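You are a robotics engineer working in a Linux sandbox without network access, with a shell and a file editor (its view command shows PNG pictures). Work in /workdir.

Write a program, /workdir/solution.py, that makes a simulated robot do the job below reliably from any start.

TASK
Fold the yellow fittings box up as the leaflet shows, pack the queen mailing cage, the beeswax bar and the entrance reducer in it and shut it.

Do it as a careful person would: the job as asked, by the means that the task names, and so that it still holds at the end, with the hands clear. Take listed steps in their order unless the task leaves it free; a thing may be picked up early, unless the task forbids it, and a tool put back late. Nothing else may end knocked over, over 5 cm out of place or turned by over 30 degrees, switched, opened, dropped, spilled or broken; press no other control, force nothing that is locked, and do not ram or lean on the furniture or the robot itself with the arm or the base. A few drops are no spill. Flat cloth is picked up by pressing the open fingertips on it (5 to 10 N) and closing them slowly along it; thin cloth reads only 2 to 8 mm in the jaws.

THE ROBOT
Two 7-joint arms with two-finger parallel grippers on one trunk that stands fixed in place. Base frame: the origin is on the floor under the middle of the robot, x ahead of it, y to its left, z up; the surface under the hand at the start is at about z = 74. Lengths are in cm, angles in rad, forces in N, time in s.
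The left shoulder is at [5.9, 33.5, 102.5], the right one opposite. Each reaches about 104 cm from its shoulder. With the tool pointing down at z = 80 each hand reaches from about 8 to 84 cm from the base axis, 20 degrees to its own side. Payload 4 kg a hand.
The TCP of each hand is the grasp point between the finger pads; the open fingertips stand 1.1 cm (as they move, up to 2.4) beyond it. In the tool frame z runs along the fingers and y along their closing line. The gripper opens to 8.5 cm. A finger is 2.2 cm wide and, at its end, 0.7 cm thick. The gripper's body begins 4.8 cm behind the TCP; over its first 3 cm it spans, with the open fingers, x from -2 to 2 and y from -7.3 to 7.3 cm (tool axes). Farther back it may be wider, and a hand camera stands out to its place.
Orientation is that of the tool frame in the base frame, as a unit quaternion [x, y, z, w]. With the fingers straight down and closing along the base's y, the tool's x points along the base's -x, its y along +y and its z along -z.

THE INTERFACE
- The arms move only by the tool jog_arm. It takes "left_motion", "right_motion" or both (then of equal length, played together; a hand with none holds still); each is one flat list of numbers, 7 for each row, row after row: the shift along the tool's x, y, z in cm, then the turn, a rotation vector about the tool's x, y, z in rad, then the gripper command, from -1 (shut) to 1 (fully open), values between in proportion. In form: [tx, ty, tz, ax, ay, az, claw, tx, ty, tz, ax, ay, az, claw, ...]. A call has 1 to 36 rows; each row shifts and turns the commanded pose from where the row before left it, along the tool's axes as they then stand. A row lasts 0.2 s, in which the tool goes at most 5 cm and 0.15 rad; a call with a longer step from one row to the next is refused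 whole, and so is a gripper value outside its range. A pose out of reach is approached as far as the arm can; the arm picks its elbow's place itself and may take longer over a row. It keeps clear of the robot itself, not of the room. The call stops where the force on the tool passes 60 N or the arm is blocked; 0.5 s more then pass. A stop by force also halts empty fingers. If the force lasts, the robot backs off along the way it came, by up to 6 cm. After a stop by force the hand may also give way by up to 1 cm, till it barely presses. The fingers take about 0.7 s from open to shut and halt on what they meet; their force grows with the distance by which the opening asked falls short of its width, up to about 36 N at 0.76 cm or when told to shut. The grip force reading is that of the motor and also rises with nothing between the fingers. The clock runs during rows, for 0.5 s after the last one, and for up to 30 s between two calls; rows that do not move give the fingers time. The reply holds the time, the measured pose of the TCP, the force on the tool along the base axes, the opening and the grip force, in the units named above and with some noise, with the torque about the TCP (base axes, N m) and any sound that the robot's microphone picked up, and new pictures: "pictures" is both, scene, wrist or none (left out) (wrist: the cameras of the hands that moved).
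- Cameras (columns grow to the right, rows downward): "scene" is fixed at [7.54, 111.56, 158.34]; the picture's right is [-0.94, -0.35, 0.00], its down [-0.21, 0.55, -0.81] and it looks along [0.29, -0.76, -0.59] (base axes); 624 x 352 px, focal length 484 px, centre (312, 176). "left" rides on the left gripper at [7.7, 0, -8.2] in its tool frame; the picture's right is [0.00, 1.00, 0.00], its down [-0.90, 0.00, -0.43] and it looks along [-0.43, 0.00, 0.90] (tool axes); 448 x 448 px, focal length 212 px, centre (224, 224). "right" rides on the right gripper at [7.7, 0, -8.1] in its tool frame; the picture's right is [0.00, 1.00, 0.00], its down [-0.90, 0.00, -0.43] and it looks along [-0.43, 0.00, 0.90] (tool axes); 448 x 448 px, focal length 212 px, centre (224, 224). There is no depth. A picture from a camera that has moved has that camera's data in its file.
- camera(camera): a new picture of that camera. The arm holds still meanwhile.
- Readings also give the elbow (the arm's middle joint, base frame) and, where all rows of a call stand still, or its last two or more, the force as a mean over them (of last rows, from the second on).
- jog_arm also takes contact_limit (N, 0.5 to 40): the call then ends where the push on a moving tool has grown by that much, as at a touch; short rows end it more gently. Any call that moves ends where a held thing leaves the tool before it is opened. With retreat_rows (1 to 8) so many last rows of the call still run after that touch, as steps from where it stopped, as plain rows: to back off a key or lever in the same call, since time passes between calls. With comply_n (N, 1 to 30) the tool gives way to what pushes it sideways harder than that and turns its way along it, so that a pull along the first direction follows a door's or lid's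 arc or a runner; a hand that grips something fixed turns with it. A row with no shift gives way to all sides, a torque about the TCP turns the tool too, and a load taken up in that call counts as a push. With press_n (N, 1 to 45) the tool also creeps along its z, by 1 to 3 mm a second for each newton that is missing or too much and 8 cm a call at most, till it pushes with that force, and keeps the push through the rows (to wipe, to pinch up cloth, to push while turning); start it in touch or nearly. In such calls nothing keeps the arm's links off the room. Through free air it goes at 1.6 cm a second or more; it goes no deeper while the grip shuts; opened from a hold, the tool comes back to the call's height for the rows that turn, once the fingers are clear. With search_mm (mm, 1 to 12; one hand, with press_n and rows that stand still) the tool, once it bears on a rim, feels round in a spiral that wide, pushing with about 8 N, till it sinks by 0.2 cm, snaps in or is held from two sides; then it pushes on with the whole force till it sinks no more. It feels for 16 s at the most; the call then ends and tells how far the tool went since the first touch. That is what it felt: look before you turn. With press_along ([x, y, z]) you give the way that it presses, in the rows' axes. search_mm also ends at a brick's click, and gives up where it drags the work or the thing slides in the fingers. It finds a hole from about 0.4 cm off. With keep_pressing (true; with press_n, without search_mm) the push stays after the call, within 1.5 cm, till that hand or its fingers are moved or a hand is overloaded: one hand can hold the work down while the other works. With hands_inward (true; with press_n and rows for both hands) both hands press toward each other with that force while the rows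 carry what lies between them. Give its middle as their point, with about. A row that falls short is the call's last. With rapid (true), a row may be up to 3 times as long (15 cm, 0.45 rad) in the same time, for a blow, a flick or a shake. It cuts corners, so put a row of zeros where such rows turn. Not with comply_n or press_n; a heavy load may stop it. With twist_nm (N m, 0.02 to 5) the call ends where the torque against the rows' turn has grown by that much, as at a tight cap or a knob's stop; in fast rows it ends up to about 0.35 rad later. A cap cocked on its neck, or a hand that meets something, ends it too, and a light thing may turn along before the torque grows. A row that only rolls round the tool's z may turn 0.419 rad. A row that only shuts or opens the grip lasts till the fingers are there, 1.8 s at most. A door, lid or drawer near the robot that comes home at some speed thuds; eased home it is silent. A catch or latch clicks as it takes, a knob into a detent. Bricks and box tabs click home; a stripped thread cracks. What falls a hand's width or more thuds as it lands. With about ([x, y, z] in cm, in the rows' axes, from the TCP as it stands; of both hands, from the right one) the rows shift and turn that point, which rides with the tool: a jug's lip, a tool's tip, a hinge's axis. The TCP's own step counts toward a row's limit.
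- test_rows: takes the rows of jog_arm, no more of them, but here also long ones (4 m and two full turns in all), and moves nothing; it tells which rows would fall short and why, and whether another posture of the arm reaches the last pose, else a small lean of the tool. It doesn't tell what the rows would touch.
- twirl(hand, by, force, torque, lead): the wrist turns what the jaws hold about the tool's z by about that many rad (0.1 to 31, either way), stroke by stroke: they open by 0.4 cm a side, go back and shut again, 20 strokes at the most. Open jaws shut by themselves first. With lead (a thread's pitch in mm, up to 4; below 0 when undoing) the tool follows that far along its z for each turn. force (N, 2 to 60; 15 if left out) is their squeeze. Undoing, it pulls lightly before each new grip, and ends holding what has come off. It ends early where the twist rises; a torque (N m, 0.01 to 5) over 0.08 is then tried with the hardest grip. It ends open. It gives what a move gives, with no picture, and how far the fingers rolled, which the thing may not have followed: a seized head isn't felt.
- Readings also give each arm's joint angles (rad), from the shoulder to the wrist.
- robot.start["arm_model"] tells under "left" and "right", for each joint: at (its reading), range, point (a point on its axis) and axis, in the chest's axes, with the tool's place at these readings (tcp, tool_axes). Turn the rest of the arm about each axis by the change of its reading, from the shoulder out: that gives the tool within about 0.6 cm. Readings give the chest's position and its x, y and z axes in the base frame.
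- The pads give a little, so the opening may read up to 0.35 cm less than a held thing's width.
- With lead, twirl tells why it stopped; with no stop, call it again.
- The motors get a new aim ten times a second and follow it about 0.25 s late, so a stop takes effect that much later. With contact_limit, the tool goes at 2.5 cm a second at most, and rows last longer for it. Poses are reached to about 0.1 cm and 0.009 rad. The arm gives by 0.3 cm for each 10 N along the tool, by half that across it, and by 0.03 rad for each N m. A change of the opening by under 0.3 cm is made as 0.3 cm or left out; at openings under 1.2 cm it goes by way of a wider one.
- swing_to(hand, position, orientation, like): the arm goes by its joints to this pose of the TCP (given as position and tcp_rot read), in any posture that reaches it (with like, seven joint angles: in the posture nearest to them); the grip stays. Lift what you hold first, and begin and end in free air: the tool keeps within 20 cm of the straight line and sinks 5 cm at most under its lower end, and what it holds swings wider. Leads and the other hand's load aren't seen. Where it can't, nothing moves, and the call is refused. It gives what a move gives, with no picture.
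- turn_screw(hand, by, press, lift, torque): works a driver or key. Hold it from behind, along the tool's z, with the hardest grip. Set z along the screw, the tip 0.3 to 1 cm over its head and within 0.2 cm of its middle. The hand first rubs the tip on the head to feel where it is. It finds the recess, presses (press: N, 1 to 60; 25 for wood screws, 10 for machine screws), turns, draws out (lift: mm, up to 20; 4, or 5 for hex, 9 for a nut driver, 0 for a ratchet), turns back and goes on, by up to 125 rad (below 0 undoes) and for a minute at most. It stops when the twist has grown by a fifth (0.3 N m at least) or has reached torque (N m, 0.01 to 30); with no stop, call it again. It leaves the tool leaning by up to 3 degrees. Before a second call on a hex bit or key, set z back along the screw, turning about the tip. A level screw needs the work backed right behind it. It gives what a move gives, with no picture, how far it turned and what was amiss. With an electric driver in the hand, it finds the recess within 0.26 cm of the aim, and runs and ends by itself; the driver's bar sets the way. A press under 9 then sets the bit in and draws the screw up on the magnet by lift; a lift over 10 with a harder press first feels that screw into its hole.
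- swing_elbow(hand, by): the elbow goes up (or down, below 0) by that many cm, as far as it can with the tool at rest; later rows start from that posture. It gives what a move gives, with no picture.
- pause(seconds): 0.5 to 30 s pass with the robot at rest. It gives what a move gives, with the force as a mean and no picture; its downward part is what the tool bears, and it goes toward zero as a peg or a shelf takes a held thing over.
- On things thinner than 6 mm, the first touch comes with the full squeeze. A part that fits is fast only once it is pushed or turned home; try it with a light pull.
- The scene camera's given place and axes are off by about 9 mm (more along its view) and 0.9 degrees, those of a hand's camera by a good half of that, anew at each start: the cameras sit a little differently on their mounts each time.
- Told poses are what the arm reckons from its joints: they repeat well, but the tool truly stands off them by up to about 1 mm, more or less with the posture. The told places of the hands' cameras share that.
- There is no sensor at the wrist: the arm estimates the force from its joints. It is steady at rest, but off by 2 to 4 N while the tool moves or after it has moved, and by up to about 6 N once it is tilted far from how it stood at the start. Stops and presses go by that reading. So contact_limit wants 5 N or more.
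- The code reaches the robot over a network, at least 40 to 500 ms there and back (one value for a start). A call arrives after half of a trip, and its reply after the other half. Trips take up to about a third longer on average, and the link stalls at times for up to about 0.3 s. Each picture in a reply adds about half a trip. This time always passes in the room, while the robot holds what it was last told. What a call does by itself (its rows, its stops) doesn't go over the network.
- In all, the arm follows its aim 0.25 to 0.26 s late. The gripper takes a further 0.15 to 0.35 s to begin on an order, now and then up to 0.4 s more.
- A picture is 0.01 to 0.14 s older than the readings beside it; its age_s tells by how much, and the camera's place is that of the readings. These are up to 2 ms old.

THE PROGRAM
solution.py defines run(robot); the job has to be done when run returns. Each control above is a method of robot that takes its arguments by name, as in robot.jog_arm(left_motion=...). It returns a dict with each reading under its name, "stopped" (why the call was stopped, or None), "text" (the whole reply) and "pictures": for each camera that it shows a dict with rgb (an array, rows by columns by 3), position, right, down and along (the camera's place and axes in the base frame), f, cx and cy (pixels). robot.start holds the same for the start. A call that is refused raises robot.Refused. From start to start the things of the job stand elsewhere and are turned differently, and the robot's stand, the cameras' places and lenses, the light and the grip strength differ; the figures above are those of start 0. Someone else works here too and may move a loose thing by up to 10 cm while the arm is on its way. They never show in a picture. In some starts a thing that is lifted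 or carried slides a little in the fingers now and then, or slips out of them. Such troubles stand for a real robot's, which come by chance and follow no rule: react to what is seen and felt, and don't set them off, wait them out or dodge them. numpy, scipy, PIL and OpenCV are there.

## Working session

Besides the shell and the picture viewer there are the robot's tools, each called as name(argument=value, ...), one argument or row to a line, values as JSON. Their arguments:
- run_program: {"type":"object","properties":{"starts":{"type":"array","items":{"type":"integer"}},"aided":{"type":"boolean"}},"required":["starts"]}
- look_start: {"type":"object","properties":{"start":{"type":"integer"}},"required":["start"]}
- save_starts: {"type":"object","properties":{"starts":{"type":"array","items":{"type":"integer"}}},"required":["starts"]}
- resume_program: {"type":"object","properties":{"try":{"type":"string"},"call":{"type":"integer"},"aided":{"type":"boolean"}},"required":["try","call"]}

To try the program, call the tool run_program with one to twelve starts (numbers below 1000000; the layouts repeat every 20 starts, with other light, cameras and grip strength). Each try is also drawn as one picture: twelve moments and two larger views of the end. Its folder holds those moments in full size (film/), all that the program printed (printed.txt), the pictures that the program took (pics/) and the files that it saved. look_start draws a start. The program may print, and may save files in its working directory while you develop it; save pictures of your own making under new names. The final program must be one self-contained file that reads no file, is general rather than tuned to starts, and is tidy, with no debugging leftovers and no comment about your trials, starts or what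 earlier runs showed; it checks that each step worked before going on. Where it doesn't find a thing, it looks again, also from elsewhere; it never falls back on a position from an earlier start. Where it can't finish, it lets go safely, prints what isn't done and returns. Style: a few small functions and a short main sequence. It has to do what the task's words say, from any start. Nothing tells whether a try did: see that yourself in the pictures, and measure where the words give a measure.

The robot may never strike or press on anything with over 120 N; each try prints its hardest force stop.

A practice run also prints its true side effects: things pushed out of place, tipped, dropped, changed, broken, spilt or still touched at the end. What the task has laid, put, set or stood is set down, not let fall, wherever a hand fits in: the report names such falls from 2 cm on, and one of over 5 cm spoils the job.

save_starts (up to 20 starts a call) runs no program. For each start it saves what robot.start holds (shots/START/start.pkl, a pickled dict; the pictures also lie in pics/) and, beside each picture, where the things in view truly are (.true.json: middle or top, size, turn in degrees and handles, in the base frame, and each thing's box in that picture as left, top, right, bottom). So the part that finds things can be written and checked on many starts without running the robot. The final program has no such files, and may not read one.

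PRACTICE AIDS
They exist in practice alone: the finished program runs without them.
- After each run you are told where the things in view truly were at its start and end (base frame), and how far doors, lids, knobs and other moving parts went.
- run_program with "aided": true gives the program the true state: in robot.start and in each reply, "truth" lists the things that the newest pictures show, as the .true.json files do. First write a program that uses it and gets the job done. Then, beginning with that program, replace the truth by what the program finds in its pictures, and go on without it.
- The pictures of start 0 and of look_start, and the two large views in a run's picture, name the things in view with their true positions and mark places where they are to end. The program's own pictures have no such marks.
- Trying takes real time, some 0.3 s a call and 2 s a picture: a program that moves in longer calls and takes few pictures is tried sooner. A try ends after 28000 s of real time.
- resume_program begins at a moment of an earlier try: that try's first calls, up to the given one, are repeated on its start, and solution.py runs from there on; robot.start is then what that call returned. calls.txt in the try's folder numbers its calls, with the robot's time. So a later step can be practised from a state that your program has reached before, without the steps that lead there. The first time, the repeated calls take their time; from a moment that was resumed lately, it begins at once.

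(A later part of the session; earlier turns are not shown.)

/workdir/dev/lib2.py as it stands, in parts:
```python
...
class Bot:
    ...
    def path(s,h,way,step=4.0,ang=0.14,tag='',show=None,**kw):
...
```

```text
truly, parts that move: yellow fittings box back wall turns from 90 (shut) to 0 (open) degrees: -0 at the start, -1.2 to 90.5 on the way, 87.4 at the end; yellow fittings box left side turns from 90 (shut) to 0 (open) degrees: 0 at the start, 0 to 158.5 on the way, 89.3 at the end; yellow fittings box right side turns from 90 (shut) to 0 (open) degrees: 0 at the start, 0 to 159.7 on the way, 89.3 at the end; yellow fittings box front wall turns from 90 (shut) to 0 (open) degrees: -0 at the start, -0.1 to 91.8 on the way, 89.5 at the end; yellow fittings box left back ear turns from 90 (shut) to 0 (open) degrees: 0 at the start, -70.1 to 89.5 on the way, 89.5 at the end; yellow fittings box right back ear turns from 90 (shut) to 0 (open) degrees: 0 at the start, -73.7 to 90.1 on the way, 89.5 at the end; yellow fittings box wall top turns from 90 (shut) to 0 (open) degrees: -0 at the start, -0 to 91 on the way, 81.4 at the end; yellow fittings box left front ear turns from 90 (shut) to 0 (open) degrees: -0 at the start, -70.1 to 103.8 on the way, 89.6 at the end
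The box is folded, packed and shut.

start 303: the program ran to its end; ended at 1184 s after 580 calls; force stops 0; side effects: none; picture: runs/063_start303/film.png
truly, at the start (base frame, cm): yellow fittings box middle [58.8, 3.2, 74.2], turned 1.0 degrees; queen mailing cage middle [43.7, -24.8, 75.0], turned -91.0 degrees; yellow fittings box inside top [58.8, 3.4, 74.3], turned 1.0 degrees; beeswax bar middle [51.6, -24.8, 74.9], turned 68.0 degrees; entrance reducer middle [63.5, -13.3, 75.2], turned -106.0 degrees; yellow fittings box left back ear middle [47.5, 13.1, 74.2], turned to 0.0 degrees (shut 90.0, open 0.0); yellow fittings box left side middle [47.7, 3.0, 74.2], turned to -0.0 degrees (shut 90.0, open 0.0); yellow fittings box left lid wing middle [48.4, 23.0, 74.1], turned to 0.0 degrees (shut 90.0, open 0.0); yellow fittings box back wall middle [58.6, 13.3, 74.1], turned to -0.0 degrees (shut 90.0, open 0.0); yellow fittings box left front ear middle [47.9, -7.2, 74.2], turned to -0.0 degrees (shut 90.0, open 0.0); yellow fittings box inner wall middle [59.0, -12.3, 74.1], turned to 0.0 degrees (shut 90.0, open 0.0); yellow fittings box lid middle [58.4, 22.8, 74.1], turned to 0.0 degrees (shut 90.0, open 0.0); yellow fittings box wall top middle [59.0, -9.6, 74.1], turned to 0.0 degrees (shut 90.0, open 0.0); yellow fittings box front wall middle [58.9, -6.9, 74.2], turned to -0.0 degrees (shut 90.0, open 0.0); yellow fittings box right back ear middle [69.6, 13.4, 74.2], turned to 0.0 degrees (shut 90.0, open 0.0); yellow fittings box right side middle [69.8, 3.4, 74.2], turned to 0.0 degrees (shut 90.0, open 0.0)
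truly, at the end (base frame, cm): yellow fittings box inside top [43.8, 15.2, 74.3], turned 0.0 degrees; yellow fittings box wall top middle [43.8, 7.6, 79.0], turned to 84.1 degrees (shut 90.0, open 0.0); yellow fittings box front wall middle [43.8, 7.3, 76.6], turned to 89.4 degrees (shut 90.0, open 0.0); yellow fittings box inner wall middle [43.8, 8.0, 76.7], turned to 95.0 degrees (shut 90.0, open 0.0); yellow fittings box lid flap middle [43.8, 8.5, 76.6], turned to 85.8 degrees (shut 90.0, open 0.0); yellow fittings box lid middle [43.8, 15.7, 78.8], turned to 93.9 degrees (shut 90.0, open 0.0); yellow fittings box back wall middle [43.9, 22.8, 76.6], turned to 87.4 degrees (shut 90.0, open 0.0); yellow fittings box right lid wing middle [52.1, 15.4, 76.9], turned to 88.3 degrees (shut 90.0, open 0.0); yellow fittings box right side middle [52.5, 15.0, 76.6], turned to 89.4 degrees (shut 90.0, open 0.0); yellow fittings box left lid wing middle [35.6, 15.5, 76.9], turned to 88.4 degrees (shut 90.0, open 0.0); yellow fittings box left side middle [35.2, 15.0, 76.6], turned to 89.4 degrees (shut 90.0, open 0.0); fittings box leaflet middle [83.1, 20.6, 87.3], turned -94.0 degrees; slotted separator middle [54.0, 73.5, 78.7], turned -90.0 degrees; follower board middle [59.0, 73.5, 81.7], turned -90.0 degrees
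truly, parts that move: yellow fittings box left back ear turns from 90 (shut) to 0 (open) degrees: 0 at the start, -72.3 to 89.5 on the way, 89.5 at the end; yellow fittings box left side turns from 90 (shut) to 0 (open) degrees: -0 at the start, -0 to 159.3 on the way, 89.4 at the end; yellow fittings box left lid wing turns from 90 (shut) to 0 (open) degrees: 0 at the start, 0 to 108.9 on the way, 88.4 at the end; yellow fittings box back wall turns from 90 (shut) to 0 (open) degrees: -0 at the start, -1.8 to 90.5 on the way, 87.4 at the end; yellow fittings box left front ear turns from 90 (shut) to 0 (open) degrees: -0 at the start, -72.4 to 105.3 on the way, 89.6 at the end; yellow fittings box inner wall turns from 90 (shut) to 0 (open) degrees: 0 at the start, 0 to 121.2 on the way, 95 at the end; yellow fittings box lid turns from 90 (shut) to 0 (open) degrees: 0 at the start, -0.7 to 93.9 on the way, 93.9 at the end; yellow fittings box wall top turns from 90 (shut) to 0 (open) degrees: 0 at the start, 0 to 93.2 on the way, 84.1 at the end
The box is folded, packed and shut.

start 304: the program ran to its end; ended at 1247 s after 542 calls; force stops 0; side effects: none; picture: runs/063_start304/film.png
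truly, at the start (base frame, cm): yellow fittings box middle [47.4, 15.6, 74.1], turned -6.0 degrees; queen mailing cage middle [33.2, -6.2, 75.0], turned -26.0 degrees; yellow fittings box inside top [47.5, 15.8, 74.3], turned -6.0 degrees; beeswax bar middle [46.7, -16.1, 74.9], turned -89.0 degrees; entrance reducer middle [60.6, -15.0, 74.9], turned -58.0 degrees; yellow fittings box back wall middle [48.4, 25.6, 74.1], turned to -0.0 degrees (shut 90.0, open 0.0); yellow fittings box lid middle [49.4, 35.1, 74.1], turned to 0.0 degrees (shut 90.0, open 0.0); yellow fittings box left back ear middle [37.4, 26.7, 74.1], turned to 0.0 degrees (shut 90.0, open 0.0); yellow fittings box left lid wing middle [39.4, 36.4, 74.1], turned to 0.0 degrees (shut 90.0, open 0.0); yellow fittings box right back ear middle [59.4, 24.5, 74.1], turned to 0.0 degrees (shut 90.0, open 0.0); yellow fittings box right lid wing middle [59.4, 34.5, 74.1], turned to 0.0 degrees (shut 90.0, open 0.0); yellow fittings box left side middle [36.4, 16.7, 74.1], turned to 0.0 degrees (shut 90.0, open 0.0); yellow fittings box lid flap middle [50.3, 44.2, 74.1], turned to 0.0 degrees (shut 90.0, open 0.0); yellow fittings box right side middle [58.5, 14.5, 74.1], turned to 0.0 degrees (shut 90.0, open 0.0); fittings box leaflet middle [75.2, 34.6, 87.3], turned -77.0 degrees; yellow fittings box inner wall middle [45.9, 0.2, 74.1], turned to 0.0 degrees (shut 90.0, open 0.0)
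truly, at the end (base frame, cm): yellow fittings box inside top [43.0, 20.3, 74.3], turned 0.0 degrees; yellow fittings box wall top middle [43.0, 12.8, 79.0], turned to 81.2 degrees (shut 90.0, open 0.0); yellow fittings box front wall middle [43.0, 12.4, 76.6], turned to 89.5 degrees (shut 90.0, open 0.0); yellow fittings box inner wall middle [43.0, 13.1, 76.7], turned to 97.8 degrees (shut 90.0, open 0.0); yellow fittings box lid flap middle [43.0, 13.6, 76.6], turned to 85.6 degrees (shut 90.0, open 0.0); yellow fittings box lid middle [43.0, 20.8, 78.7], turned to 94.1 degrees (shut 90.0, open 0.0); yellow fittings box back wall middle [42.9, 27.9, 76.6], turned to 87.5 degrees (shut 90.0, open 0.0); yellow fittings box right lid wing middle [51.2, 20.6, 76.9], turned to 88.7 degrees (shut 90.0, open 0.0); yellow fittings box right side middle [51.6, 20.2, 76.6], turned to 89.5 degrees (shut 90.0, open 0.0); yellow fittings box left lid wing middle [34.7, 20.5, 76.9], turned to 88.7 degrees (shut 90.0, open 0.0); yellow fittings box left side middle [34.3, 20.1, 76.6], turned to 89.5 degrees (shut 90.0, open 0.0); fittings box leaflet middle [75.2, 34.6, 87.3], turned -77.0 degrees
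truly, parts that move: yellow fittings box back wall turns from 90 (shut) to 0 (open) degrees: -0 at the start, -1.6 to 90.5 on the way, 87.5 at the end; yellow fittings box lid turns from 90 (shut) to 0 (open) degrees: 0 at the start, -0.6 to 94.1 on the way, 94.1 at the end; yellow fittings box left back ear turns from 90 (shut) to 0 (open) degrees: 0 at the start, -73.8 to 89.6 on the way, 89.6 at the end; yellow fittings box left lid wing turns from 90 (shut) to 0 (open) degrees: 0 at the start, 0 to 110.2 on the way, 88.7 at the end; yellow fittings box right back ear turns from 90 (shut) to 0 (open) degrees: 0 at the start, -73.5 to 90.1 on the way, 89.6 at the end; yellow fittings box right lid wing turns from 90 (shut) to 0 (open) degrees: 0 at the start, 0 to 109.6 on the way, 88.7 at the end; yellow fittings box left side turns from 90 (shut) to 0 (open) degrees: 0 at the start, 0 to 159.7 on the way, 89.5 at the end; yellow fittings box lid flap turns from 90 (shut) to 0 (open) degrees: 0 at the start, 0 to 97.7 on the way, 85.6 at the end
The box is folded, packed and shut.

start 305: the program ran to its end; ended at 1384 s after 581 calls; force stops 0; side effects: none; picture: runs/063_start305/film.png
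truly, at the start (base frame, cm): yellow fittings box middle [41.2, 17.0, 74.1], turned -27.0 degrees; queen mailing cage middle [58.0, -14.8, 75.0], turned -135.0 degrees; yellow fittings box inside top [41.3, 17.1, 74.3], turned -27.0 degrees; beeswax bar middle [31.7, -6.7, 74.9], turned -86.0 degrees; entrance reducer middle [46.2, -20.6, 74.9], turned -101.0 degrees; fittings box leaflet middle [70.2, 17.3, 87.3], turned -103.0 degrees; yellow fittings box right back ear middle [55.6, 20.9, 74.1], turned to 0.0 degrees (shut 90.0, open 0.0); yellow fittings box back wall middle [45.8, 25.9, 74.1], turned to -0.0 degrees (shut 90.0, open 0.0); yellow fittings box right side middle [51.1, 11.9, 74.1], turned to 0.0 degrees (shut 90.0, open 0.0); yellow fittings box right lid wing middle [59.2, 30.2, 74.1], turned to 0.0 degrees (shut 90.0, open 0.0); yellow fittings box lid middle [50.1, 34.5, 74.1], turned to 0.0 degrees (shut 90.0, open 0.0); yellow fittings box right front ear middle [46.4, 2.8, 74.1], turned to -0.0 degrees (shut 90.0, open 0.0); yellow fittings box left back ear middle [35.9, 30.9, 74.1], turned to 0.0 degrees (shut 90.0, open 0.0); yellow fittings box front wall middle [36.6, 8.0, 74.1], turned to -0.0 degrees (shut 90.0, open 0.0); yellow fittings box left side middle [31.3, 22.0, 74.1], turned to 0.0 degrees (shut 90.0, open 0.0); yellow fittings box wall top middle [35.4, 5.5, 74.1], turned to -0.0 degrees (shut 90.0, open 0.0)
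truly, at the end (base frame, cm): yellow fittings box inside top [40.0, 20.2, 74.3], turned 0.0 degrees; yellow fittings box wall top middle [40.0, 12.7, 79.0], turned to 84.9 degrees (shut 90.0, open 0.0); yellow fittings box front wall middle [40.0, 12.3, 76.6], turned to 89.4 degrees (shut 90.0, open 0.0); yellow fittings box inner wall middle [40.0, 13.0, 76.6], turned to 94.2 degrees (shut 90.0, open 0.0); yellow fittings box lid flap middle [40.0, 13.5, 76.4], turned to 85.0 degrees (shut 90.0, open 0.0); yellow fittings box lid middle [40.0, 20.7, 78.7], turned to 94.7 degrees (shut 90.0, open 0.0); yellow fittings box back wall middle [40.0, 27.8, 76.6], turned to 87.5 degrees (shut 90.0, open 0.0); yellow fittings box right side middle [48.7, 20.0, 76.6], turned to 89.6 degrees (shut 90.0, open 0.0); yellow fittings box right lid wing middle [48.3, 20.5, 76.8], turned to 88.2 degrees (shut 90.0, open 0.0); yellow fittings box left lid wing middle [31.7, 20.5, 76.8], turned to 88.3 degrees (shut 90.0, open 0.0); yellow fittings box left side middle [31.3, 20.0, 76.6], turned to 89.6 degrees (shut 90.0, open 0.0); fittings box leaflet middle [70.2, 17.3, 87.3], turned -103.0 degrees; follower board middle [49.0, 78.5, 81.7], turned -90.0 degrees; slotted separator middle [44.0, 78.5, 78.7], turned -90.0 degrees; board rack middle [46.5, 78.5, 76.1], turned -90.0 degrees
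truly, parts that move: yellow fittings box right back ear turns from 90 (shut) to 0 (open) degrees: 0 at the start, -74.1 to 90.1 on the way, 89.5 at the end; yellow fittings box back wall turns from 90 (shut) to 0 (open) degrees: -0 at the start, -1.6 to 90.5 on the way, 87.5 at the end; yellow fittings box right side turns from 90 (shut) to 0 (open) degrees: 0 at the start, 0 to 159.8 on the way, 89.6 at the end; yellow fittings box right lid wing turns from 90 (shut) to 0 (open) degrees: 0 at the start, 0 to 109 on the way, 88.2 at the end; yellow fittings box lid turns from 90 (shut) to 0 (open) degrees: 0 at the start, -0.4 to 94.7 on the way, 94.7 at the end; yellow fittings box right front ear turns from 90 (shut) to 0 (open) degrees: -0 at the start, -74.1 to 106.8 on the way, 89.6 at the end; yellow fittings box left back ear turns from 90 (shut) to 0 (open) degrees: 0 at the start, -66.4 to 89.5 on the way, 89.5 at the end; yellow fittings box front wall turns from 90 (shut) to 0 (open) degrees: -0 at the start, -0.1 to 92.5 on the way, 89.4 at the end
clear_away: the thing is not between the fingers
The box is folded, packed and shut.

start 306: the program ran to its end; ended at 1226 s after 607 calls; force stops 0; side effects: none; picture: runs/063_start306/film.png
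truly, at the start (base frame, cm): yellow fittings box middle [42.0, 21.0, 74.1], turned 19.0 degrees; queen mailing cage middle [55.9, -5.0, 75.0], turned -53.0 degrees; yellow fittings box inside top [41.9, 21.2, 74.3], turned 19.0 degrees; beeswax bar middle [38.6, -7.6, 74.9], turned -87.0 degrees; entrance reducer middle [34.0, -19.5, 74.9], turned -14.0 degrees; yellow fittings box inner wall middle [47.0, 6.3, 74.1], turned to 0.0 degrees (shut 90.0, open 0.0); yellow fittings box wall top middle [46.1, 8.9, 74.1], turned to -0.0 degrees (shut 90.0, open 0.0); yellow fittings box front wall middle [45.2, 11.5, 74.1], turned to -0.0 degrees (shut 90.0, open 0.0); yellow fittings box left side middle [31.5, 17.5, 74.1], turned to 0.0 degrees (shut 90.0, open 0.0); yellow fittings box back wall middle [38.8, 30.6, 74.1], turned to -0.0 degrees (shut 90.0, open 0.0); yellow fittings box right side middle [52.5, 24.6, 74.1], turned to 0.0 degrees (shut 90.0, open 0.0); yellow fittings box left front ear middle [34.8, 7.8, 74.1], turned to -0.0 degrees (shut 90.0, open 0.0); yellow fittings box left back ear middle [28.3, 27.0, 74.1], turned to 0.0 degrees (shut 90.0, open 0.0); yellow fittings box right front ear middle [55.8, 14.8, 74.1], turned to -0.0 degrees (shut 90.0, open 0.0); yellow fittings box right back ear middle [49.3, 34.0, 74.1], turned to 0.0 degrees (shut 90.0, open 0.0); yellow fittings box lid middle [35.7, 39.6, 74.1], turned to 0.0 degrees (shut 90.0, open 0.0)
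truly, at the end (base frame, cm): yellow fittings box inside top [44.4, 20.4, 74.3], turned 0.0 degrees; yellow fittings box wall top middle [44.4, 12.9, 79.0], turned to 79.6 degrees (shut 90.0, open 0.0); yellow fittings box front wall middle [44.4, 12.6, 76.6], turned to 89.5 degrees (shut 90.0, open 0.0); yellow fittings box inner wall middle [44.4, 13.3, 76.7], turned to 99.4 degrees (shut 90.0, open 0.0); yellow fittings box lid flap middle [44.4, 13.7, 76.6], turned to 85.5 degrees (shut 90.0, open 0.0); yellow fittings box lid middle [44.4, 21.0, 78.7], turned to 94.2 degrees (shut 90.0, open 0.0); yellow fittings box back wall middle [44.3, 28.0, 76.6], turned to 87.5 degrees (shut 90.0, open 0.0); yellow fittings box right lid wing middle [52.6, 20.8, 76.9], turned to 88.7 degrees (shut 90.0, open 0.0); yellow fittings box right side middle [53.0, 20.3, 76.6], turned to 89.5 degrees (shut 90.0, open 0.0); yellow fittings box left lid wing middle [36.1, 20.7, 76.9], turned to 88.6 degrees (shut 90.0, open 0.0); yellow fittings box left side middle [35.7, 20.2, 76.6], turned to 89.5 degrees (shut 90.0, open 0.0); fittings box leaflet middle [75.7, 13.1, 87.3], turned -94.0 degrees
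truly, parts that move: yellow fittings box inner wall turns from 90 (shut) to 0 (open) degrees: 0 at the start, 0 to 120.8 on the way, 99.4 at the end; yellow fittings box wall top turns from 90 (shut) to 0 (open) degrees: -0 at the start, -0 to 87.7 on the way, 79.6 at the end; yellow fittings box front wall turns from 90 (shut) to 0 (open) degrees: -0 at the start, -0.1 to 92.6 on the way, 89.5 at the end; yellow fittings box left side turns from 90 (shut) to 0 (open) degrees: 0 at the start, 0 to 158 on the way, 89.5 at the end; yellow fittings box back wall turns from 90 (shut) to 0 (open) degrees: -0 at the start, -1.7 to 90.5 on the way, 87.5 at the end; yellow fittings box right side turns from 90 (shut) to 0 (open) degrees: 0 at the start, 0 to 159.2 on the way, 89.5 at the end; yellow fittings box left front ear turns from 90 (shut) to 0 (open) degrees: -0 at the start, -67.2 to 106.3 on the way, 89.6 at the end; yellow fittings box left back ear turns from 90 (shut) to 0 (open) degrees: 0 at the start, -67.1 to 89.7 on the way, 89.7 at the end
The box is folded, packed and shut.

start 307: the program ran to its end; ended at 1222 s after 594 calls; force stops 0; side effects: none; picture: runs/063_start307/film.png
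truly, at the start (base frame, cm): yellow fittings box middle [53.1, 13.3, 74.2], turned -5.0 degrees; queen mailing cage middle [64.1, -7.8, 75.0], turned 73.0 degrees; yellow fittings box inside top [53.1, 13.5, 74.3], turned -5.0 degrees; beeswax bar middle [47.5, -11.0, 74.9], turned 61.0 degrees; entrance reducer middle [56.1, -5.8, 75.2], turned 105.0 degrees; yellow fittings box back wall middle [53.9, 23.4, 74.1], turned to 0.0 degrees (shut 90.0, open 0.0); yellow fittings box left back ear middle [42.9, 24.3, 74.1], turned to 0.0 degrees (shut 90.0, open 0.0); yellow fittings box lid middle [54.7, 32.9, 74.2], turned to 0.0 degrees (shut 90.0, open 0.0); yellow fittings box left lid wing middle [44.8, 34.0, 74.2], turned to 0.0 degrees (shut 90.0, open 0.0); yellow fittings box left side middle [42.0, 14.3, 74.2], turned to 0.0 degrees (shut 90.0, open 0.0); yellow fittings box right back ear middle [64.9, 22.4, 74.2], turned to 0.0 degrees (shut 90.0, open 0.0); yellow fittings box right lid wing middle [64.8, 32.3, 74.2], turned to 0.0 degrees (shut 90.0, open 0.0); fittings box leaflet middle [77.3, 25.0, 87.3], turned -87.0 degrees; yellow fittings box right side middle [64.1, 12.4, 74.2], turned to 0.0 degrees (shut 90.0, open 0.0); yellow fittings box lid flap middle [55.5, 41.9, 74.2], turned to -0.0 degrees (shut 90.0, open 0.0); yellow fittings box front wall middle [52.2, 3.3, 74.2], turned to -0.0 degrees (shut 90.0, open 0.0)
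truly, at the end (base frame, cm): yellow fittings box inside top [44.3, 20.4, 74.3], turned 0.0 degrees; yellow fittings box wall top middle [44.3, 12.8, 79.0], turned to 86.1 degrees (shut 90.0, open 0.0); yellow fittings box front wall middle [44.3, 12.5, 76.6], turned to 89.4 degrees (shut 90.0, open 0.0); yellow fittings box inner wall middle [44.3, 13.2, 76.6], turned to 93.0 degrees (shut 90.0, open 0.0); yellow fittings box lid flap middle [44.3, 13.7, 76.7], turned to 85.8 degrees (shut 90.0, open 0.0); yellow fittings box lid middle [44.3, 20.9, 78.8], turned to 93.9 degrees (shut 90.0, open 0.0); yellow fittings box back wall middle [44.3, 28.0, 76.6], turned to 87.4 degrees (shut 90.0, open 0.0); yellow fittings box right lid wing middle [52.5, 20.6, 76.9], turned to 88.3 degrees (shut 90.0, open 0.0); yellow fittings box right side middle [52.9, 20.2, 76.6], turned to 89.4 degrees (shut 90.0, open 0.0); yellow fittings box left lid wing middle [36.0, 20.6, 76.9], turned to 88.1 degrees (shut 90.0, open 0.0); yellow fittings box left side middle [35.6, 20.2, 76.6], turned to 89.5 degrees (shut 90.0, open 0.0); fittings box leaflet middle [77.3, 25.0, 87.3], turned -87.0 degrees
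truly, parts that move: yellow fittings box back wall turns from 90 (shut) to 0 (open) degrees: 0 at the start, -1.4 to 90.5 on the way, 87.4 at the end; yellow fittings box left back ear turns from 90 (shut) to 0 (open) degrees: 0 at the start, -68.5 to 89.4 on the way, 89.4 at the end; yellow fittings box lid turns from 90 (shut) to 0 (open) degrees: 0 at the start, -0.5 to 93.9 on the way, 93.9 at the end; yellow fittings box left lid wing turns from 90 (shut) to 0 (open) degrees: 0 at the start, 0 to 108 on the way, 88.1 at the end; yellow fittings box left side turns from 90 (shut) to 0 (open) degrees: 0 at the start, 0 to 158.7 on the way, 89.5 at the end; yellow fittings box right back ear turns from 90 (shut) to 0 (open) degrees: 0 at the start, -73.2 to 90.1 on the way, 89.4 at the end; yellow fittings box right lid wing turns from 90 (shut) to 0 (open) degrees: 0 at the start, 0 to 112.5 on the way, 88.3 at the end; yellow fittings box right side turns from 90 (shut) to 0 (open) degrees: 0 at the start, 0 to 159.7 on the way, 89.4 at the end
The box is folded, packed and shut.

start 308: the program ran to its end; ended at 1298 s after 588 calls; force stops 0; side effects: none; picture: runs/063_start308/film.png
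truly, at the start (base frame, cm): yellow fittings box middle [42.4, 7.5, 74.1], turned 27.0 degrees; queen mailing cage middle [48.3, -14.5, 75.0], turned -174.0 degrees; yellow fittings box inside top [42.3, 7.7, 74.3], turned 27.0 degrees; beeswax bar middle [34.0, -30.7, 74.9], turned -173.0 degrees; entrance reducer middle [49.4, -23.6, 74.9], turned 65.0 degrees; yellow fittings box right side middle [52.2, 12.5, 74.1], turned to 0.0 degrees (shut 90.0, open 0.0); yellow fittings box right front ear middle [56.9, 3.4, 74.1], turned to -0.0 degrees (shut 90.0, open 0.0); yellow fittings box right back ear middle [47.7, 21.4, 74.1], turned to 0.0 degrees (shut 90.0, open 0.0); fittings box leaflet middle [74.3, 22.2, 87.3], turned -92.0 degrees; yellow fittings box front wall middle [46.9, -1.5, 74.1], turned to -0.0 degrees (shut 90.0, open 0.0); yellow fittings box back wall middle [37.8, 16.5, 74.1], turned to -0.0 degrees (shut 90.0, open 0.0); yellow fittings box wall top middle [48.2, -3.9, 74.1], turned to -0.0 degrees (shut 90.0, open 0.0); yellow fittings box inner wall middle [49.4, -6.3, 74.1], turned to 0.0 degrees (shut 90.0, open 0.0); yellow fittings box right lid wing middle [42.3, 29.8, 74.1], turned to 0.0 degrees (shut 90.0, open 0.0); yellow fittings box left side middle [32.5, 2.5, 74.1], turned to 0.0 degrees (shut 90.0, open 0.0); yellow fittings box lid middle [33.5, 25.0, 74.1], turned to -0.0 degrees (shut 90.0, open 0.0)
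truly, at the end (base frame, cm): yellow fittings box inside top [43.9, 15.1, 74.3], turned 0.0 degrees; yellow fittings box wall top middle [43.9, 7.5, 79.0], turned to 84.7 degrees (shut 90.0, open 0.0); yellow fittings box front wall middle [43.9, 7.2, 76.6], turned to 89.4 degrees (shut 90.0, open 0.0); yellow fittings box inner wall middle [43.9, 7.9, 76.6], turned to 94.4 degrees (shut 90.0, open 0.0); yellow fittings box lid flap middle [43.9, 8.4, 76.7], turned to 85.8 degrees (shut 90.0, open 0.0); yellow fittings box lid middle [43.9, 15.6, 78.8], turned to 93.9 degrees (shut 90.0, open 0.0); yellow fittings box back wall middle [43.9, 22.7, 76.6], turned to 87.4 degrees (shut 90.0, open 0.0); yellow fittings box right lid wing middle [52.1, 15.4, 76.9], turned to 88.2 degrees (shut 90.0, open 0.0); yellow fittings box right side middle [52.6, 14.9, 76.6], turned to 89.4 degrees (shut 90.0, open 0.0); yellow fittings box left lid wing middle [35.6, 15.3, 76.9], turned to 88.4 degrees (shut 90.0, open 0.0); yellow fittings box left side middle [35.2, 14.9, 76.6], turned to 89.4 degrees (shut 90.0, open 0.0); fittings box leaflet middle [74.3, 22.2, 87.3], turned -92.0 degrees; slotted separator middle [49.0, 73.5, 78.7], turned -90.0 degrees; follower board middle [54.0, 73.5, 81.7], turned -90.0 degrees; board rack middle [51.5, 73.5, 76.1], turned -90.0 degrees
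truly, parts that move: yellow fittings box right side turns from 90 (shut) to 0 (open) degrees: 0 at the start, 0 to 159.8 on the way, 89.4 at the end; yellow fittings box right front ear turns from 90 (shut) to 0 (open) degrees: -0 at the start, -73.9 to 106.5 on the way, 89.6 at the end; yellow fittings box right back ear turns from 90 (shut) to 0 (open) degrees: 0 at the start, -73.8 to 90.1 on the way, 89.4 at the end; yellow fittings box front wall turns from 90 (shut) to 0 (open) degrees: -0 at the start, -0.1 to 92.5 on the way, 89.4 at the end; yellow fittings box back wall turns from 90 (shut) to 0 (open) degrees: -0 at the start, -2 to 90.5 on the way, 87.4 at the end; yellow fittings box wall top turns from 90 (shut) to 0 (open) degrees: -0 at the start, -0 to 94.3 on the way, 84.7 at the end; yellow fittings box inner wall turns from 90 (shut) to 0 (open) degrees: 0 at the start, -0.1 to 120.8 on the way, 94.4 at the end; yellow fittings box right lid wing turns from 90 (shut) to 0 (open) degrees: 0 at the start, 0 to 109.2 on the way, 88.2 at the end
pack: stopped in row 12 (right hand): the held thing left the tool; the commanded pose is now the measured one
The box is folded, packed and shut.

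start 309: the program ran to its end; ended at 1417 s after 645 calls; force stops 0; side effects: none; picture: runs/063_start309/film.png
truly, at the start (base frame, cm): yellow fittings box middle [43.6, 21.7, 74.1], turned 23.0 degrees; queen mailing cage middle [43.6, -13.6, 75.0], turned -152.0 degrees; yellow fittings box inside top [43.5, 21.8, 74.3], turned 23.0 degrees; beeswax bar middle [66.3, -9.4, 74.9], turned 4.0 degrees; entrance reducer middle [41.2, -2.8, 74.9], turned -18.0 degrees; yellow fittings box right back ear middle [50.0, 35.2, 74.1], turned to 0.0 degrees (shut 90.0, open 0.0); yellow fittings box right side middle [53.8, 25.9, 74.1], turned to 0.0 degrees (shut 90.0, open 0.0); yellow fittings box right lid wing middle [45.2, 43.9, 74.1], turned to 0.0 degrees (shut 90.0, open 0.0); yellow fittings box back wall middle [39.7, 31.0, 74.1], turned to -0.0 degrees (shut 90.0, open 0.0); yellow fittings box right front ear middle [57.7, 16.4, 74.1], turned to -0.0 degrees (shut 90.0, open 0.0); fittings box leaflet middle [78.3, 39.8, 87.3], turned -74.0 degrees; yellow fittings box lid middle [36.1, 39.8, 74.1], turned to -0.0 degrees (shut 90.0, open 0.0); yellow fittings box front wall middle [47.5, 12.4, 74.1], turned to -0.0 degrees (shut 90.0, open 0.0); yellow fittings box wall top middle [48.5, 9.8, 74.1], turned to -0.0 degrees (shut 90.0, open 0.0); yellow fittings box inner wall middle [49.5, 7.3, 74.1], turned to -0.0 degrees (shut 90.0, open 0.0); yellow fittings box left back ear middle [29.6, 26.7, 74.1], turned to 0.0 degrees (shut 90.0, open 0.0)
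truly, at the end (base frame, cm): yellow fittings box inside top [43.7, 20.1, 74.3], turned -1.0 degrees; yellow fittings box wall top middle [43.7, 12.6, 79.0], turned to 84.0 degrees (shut 90.0, open 0.0); yellow fittings box front wall middle [43.7, 12.3, 76.6], turned to 89.4 degrees (shut 90.0, open 0.0); yellow fittings box inner wall middle [43.7, 13.0, 76.7], turned to 95.2 degrees (shut 90.0, open 0.0); yellow fittings box lid flap middle [43.7, 13.4, 76.5], turned to 85.0 degrees (shut 90.0, open 0.0); yellow fittings box lid middle [43.8, 20.7, 78.7], turned to 94.6 degrees (shut 90.0, open 0.0); yellow fittings box back wall middle [43.8, 27.7, 76.6], turned to 87.5 degrees (shut 90.0, open 0.0); yellow fittings box right side middle [52.4, 19.9, 76.6], turned to 89.6 degrees (shut 90.0, open 0.0); yellow fittings box right lid wing middle [52.0, 20.3, 76.8], turned to 88.4 degrees (shut 90.0, open 0.0); yellow fittings box left lid wing middle [35.5, 20.5, 76.8], turned to 88.4 degrees (shut 90.0, open 0.0); yellow fittings box left side middle [35.1, 20.1, 76.6], turned to 89.6 degrees (shut 90.0, open 0.0); fittings box leaflet middle [78.3, 39.8, 87.3], turned -74.0 degrees
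truly, parts that move: yellow fittings box right back ear turns from 90 (shut) to 0 (open) degrees: 0 at the start, -73.2 to 90.1 on the way, 89.5 at the end; yellow fittings box right side turns from 90 (shut) to 0 (open) degrees: 0 at the start, 0 to 159.7 on the way, 89.6 at the end; yellow fittings box right lid wing turns from 90 (shut) to 0 (open) degrees: 0 at the start, 0 to 108.8 on the way, 88.4 at the end; yellow fittings box back wall turns from 90 (shut) to 0 (open) degrees: -0 at the start, -1.4 to 90.5 on the way, 87.5 at the end; yellow fittings box right front ear turns from 90 (shut) to 0 (open) degrees: -0 at the start, -73.3 to 106.7 on the way, 89.6 at the end; yellow fittings box lid turns from 90 (shut) to 0 (open) degrees: -0 at the start, -0.5 to 94.6 on the way, 94.6 at the end; yellow fittings box front wall turns from 90 (shut) to 0 (open) degrees: -0 at the start, -0.1 to 92.5 on the way, 89.4 at the end; yellow fittings box wall top turns from 90 (shut) to 0 (open) degrees: -0 at the start, -0 to 92.8 on the way, 84 at the end
fold_side: the near side does not lift
pack: the thing is not between the fingers
The box is folded, packed and shut.
```

View /workdir/runs/063_start308/film.png

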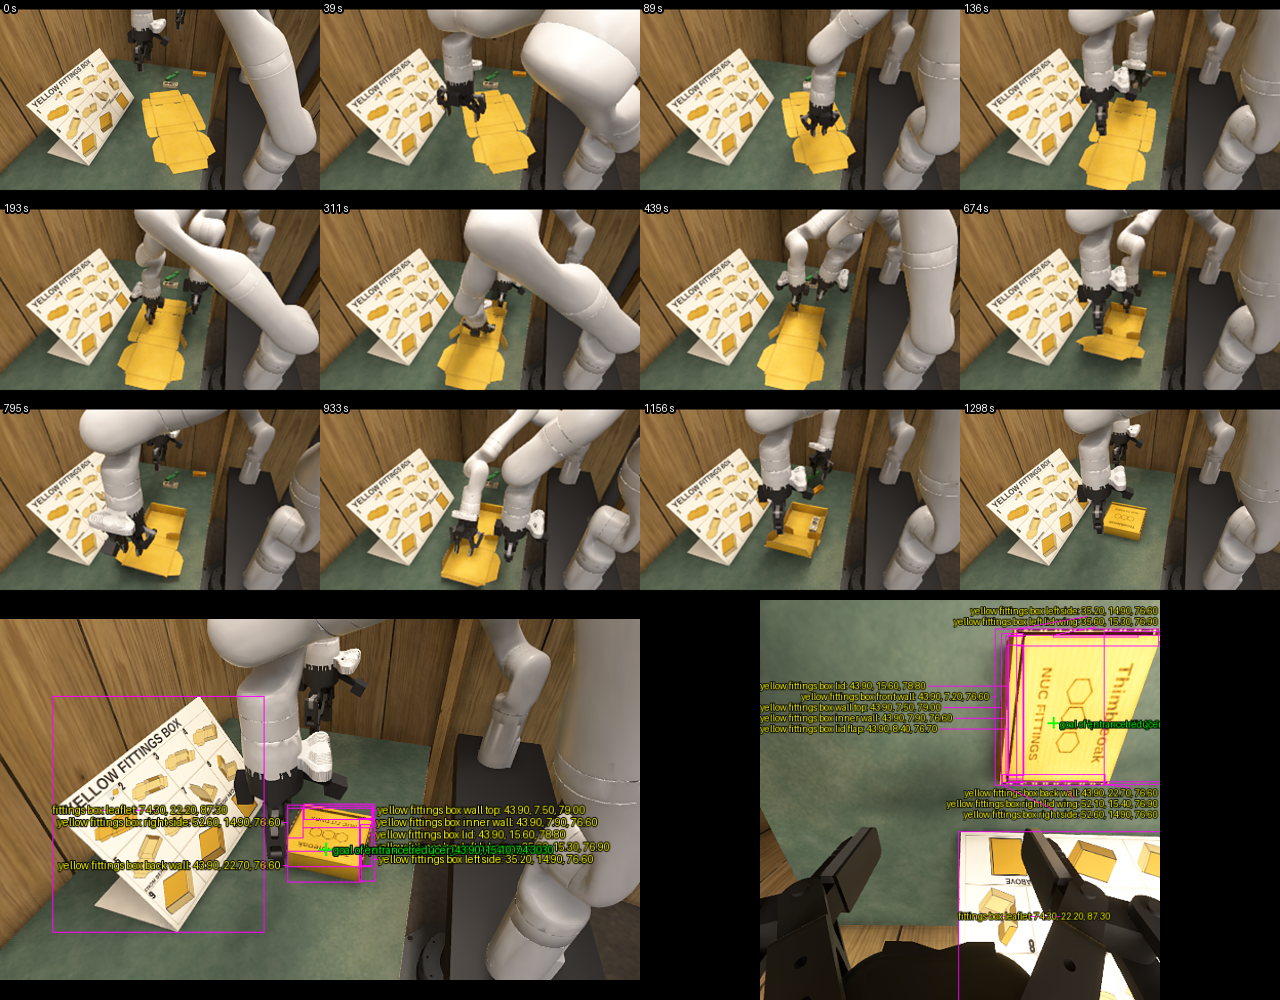

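```bash
cd /workdir && ls runs/063_start308 && ls runs/063_start308/pics | tail -20 && ls runs/063_start308/film && tail -70 runs/063_start308/calls.txt | cut -c1-160
```

```text
calls.txt
film
film.png
pics
printed.txt
solution.py
602_right.json
602_right.png
605_right.json
605_right.png
611_left.json
611_left.png
612_right.json
612_right.png
623_left.json
623_left.png
624_right.json
624_right.png
628_left.json
628_left.png
629_right.json
629_right.png
647_left.json
647_left.png
648_right.json
648_right.png
00_0s.png
01_39s.png
02_89s.png
03_136s.png
04_193s.png
05_311s.png
06_439s.png
07_674s.png
08_795s.png
09_933s.png
10_1156s.png
11_1298s.png
519 1143.7 s jog_arm
520 1145.6 s swing_to
521 1146.5 s jog_arm
522 1146.7 s camera
523 1147.1 s camera
524 1150.5 s jog_arm
525 1150.7 s camera
526 1155.5 s jog_arm
527 1156.7 s jog_arm
528 1156.9 s camera
529 1158.5 s jog_arm
530 1161.4 s jog_arm
531 1163.7 s jog_arm
532 1165.2 s jog_arm
533 1167.5 s jog_arm
534 1167.7 s camera
535 1168.1 s camera
536 1171.7 s jog_arm
537 1173.4 s jog_arm
538 1176.2 s jog_arm
539 1178.5 s jog_arm
540 1180.7 s jog_arm
541 1182.7 s jog_arm
542 1184.6 s jog_arm
543 1188.0 s jog_arm
544 1188.3 s camera
545 1192.7 s jog_arm
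546 1193.8 s jog_arm
547 1194.1 s camera
548 1195.4 s jog_arm
549 1198.3 s jog_arm
550 1200.4 s jog_arm
551 1202.0 s jog_arm
552 1203.9 s jog_arm
553 1204.1 s camera
554 1204.5 s camera
555 1208.1 s jog_arm
556 1209.8 s jog_arm
557 1212.6 s jog_arm
558 1214.8 s jog_arm
559 1217.0 s jog_arm
560 1218.7 s jog_arm
561 1220.2 s jog_arm
562 1224.3 s jog_arm
563 1225.5 s jog_arm
564 1225.8 s camera
565 1226.1 s camera
566 1229.1 s jog_arm
567 1231.2 s jog_arm
568 1233.5 s jog_arm
569 1233.8 s camera
570 1234.1 s camera
571 1246.2 s jog_arm
572 1248.6 s swing_to
573 1256.0 s jog_arm
574 1260.5 s jog_arm
575 1263.8 s jog_arm
576 1265.7 s jog_arm
577 1268.2 s jog_arm
578 1272.2 s jog_arm
579 1274.4 s jog_arm
580 1277.5 s jog_arm
581 1279.0 s jog_arm
582 1281.9 s jog_arm
583 1283.4 s jog_arm
584 1288.5 s jog_arm
585 1290.6 s jog_arm
586 1297.1 s jog_arm
587 1297.3 s camera
588 1297.7 s camera
```

```bash
cd /workdir && cat > dev/sheet.py <<'E'
import sys,glob,os
from PIL import Image, ImageDraw
runs=sorted(glob.glob(f'/workdir/runs/{sys.argv[1]}_start*'))
S=330
n=len(runs); cols=4
W=Image.new('RGB',(cols*S, ((n+1)//2)*S))
for i,r in enumerate(runs):
    L=sorted(glob.glob(r+'/pics/*_left.png'))
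    R=sorted(glob.glob(r+'/pics/*_right.png'))
    for k,p in enumerate((L[-2],L[-1])):
        im=Image.open(p).convert('RGB').resize((S,S))
        ImageDraw.Draw(im).text((4,4),os.path.basename(r)+' '+os.path.basename(p),fill=(255,0,0))
        W.paste(im,((i%2*2+k)*S,i//2*S))
W.save('/tmp/m.png')
E
python3 dev/sheet.py 063
```

```text
(no output)
```

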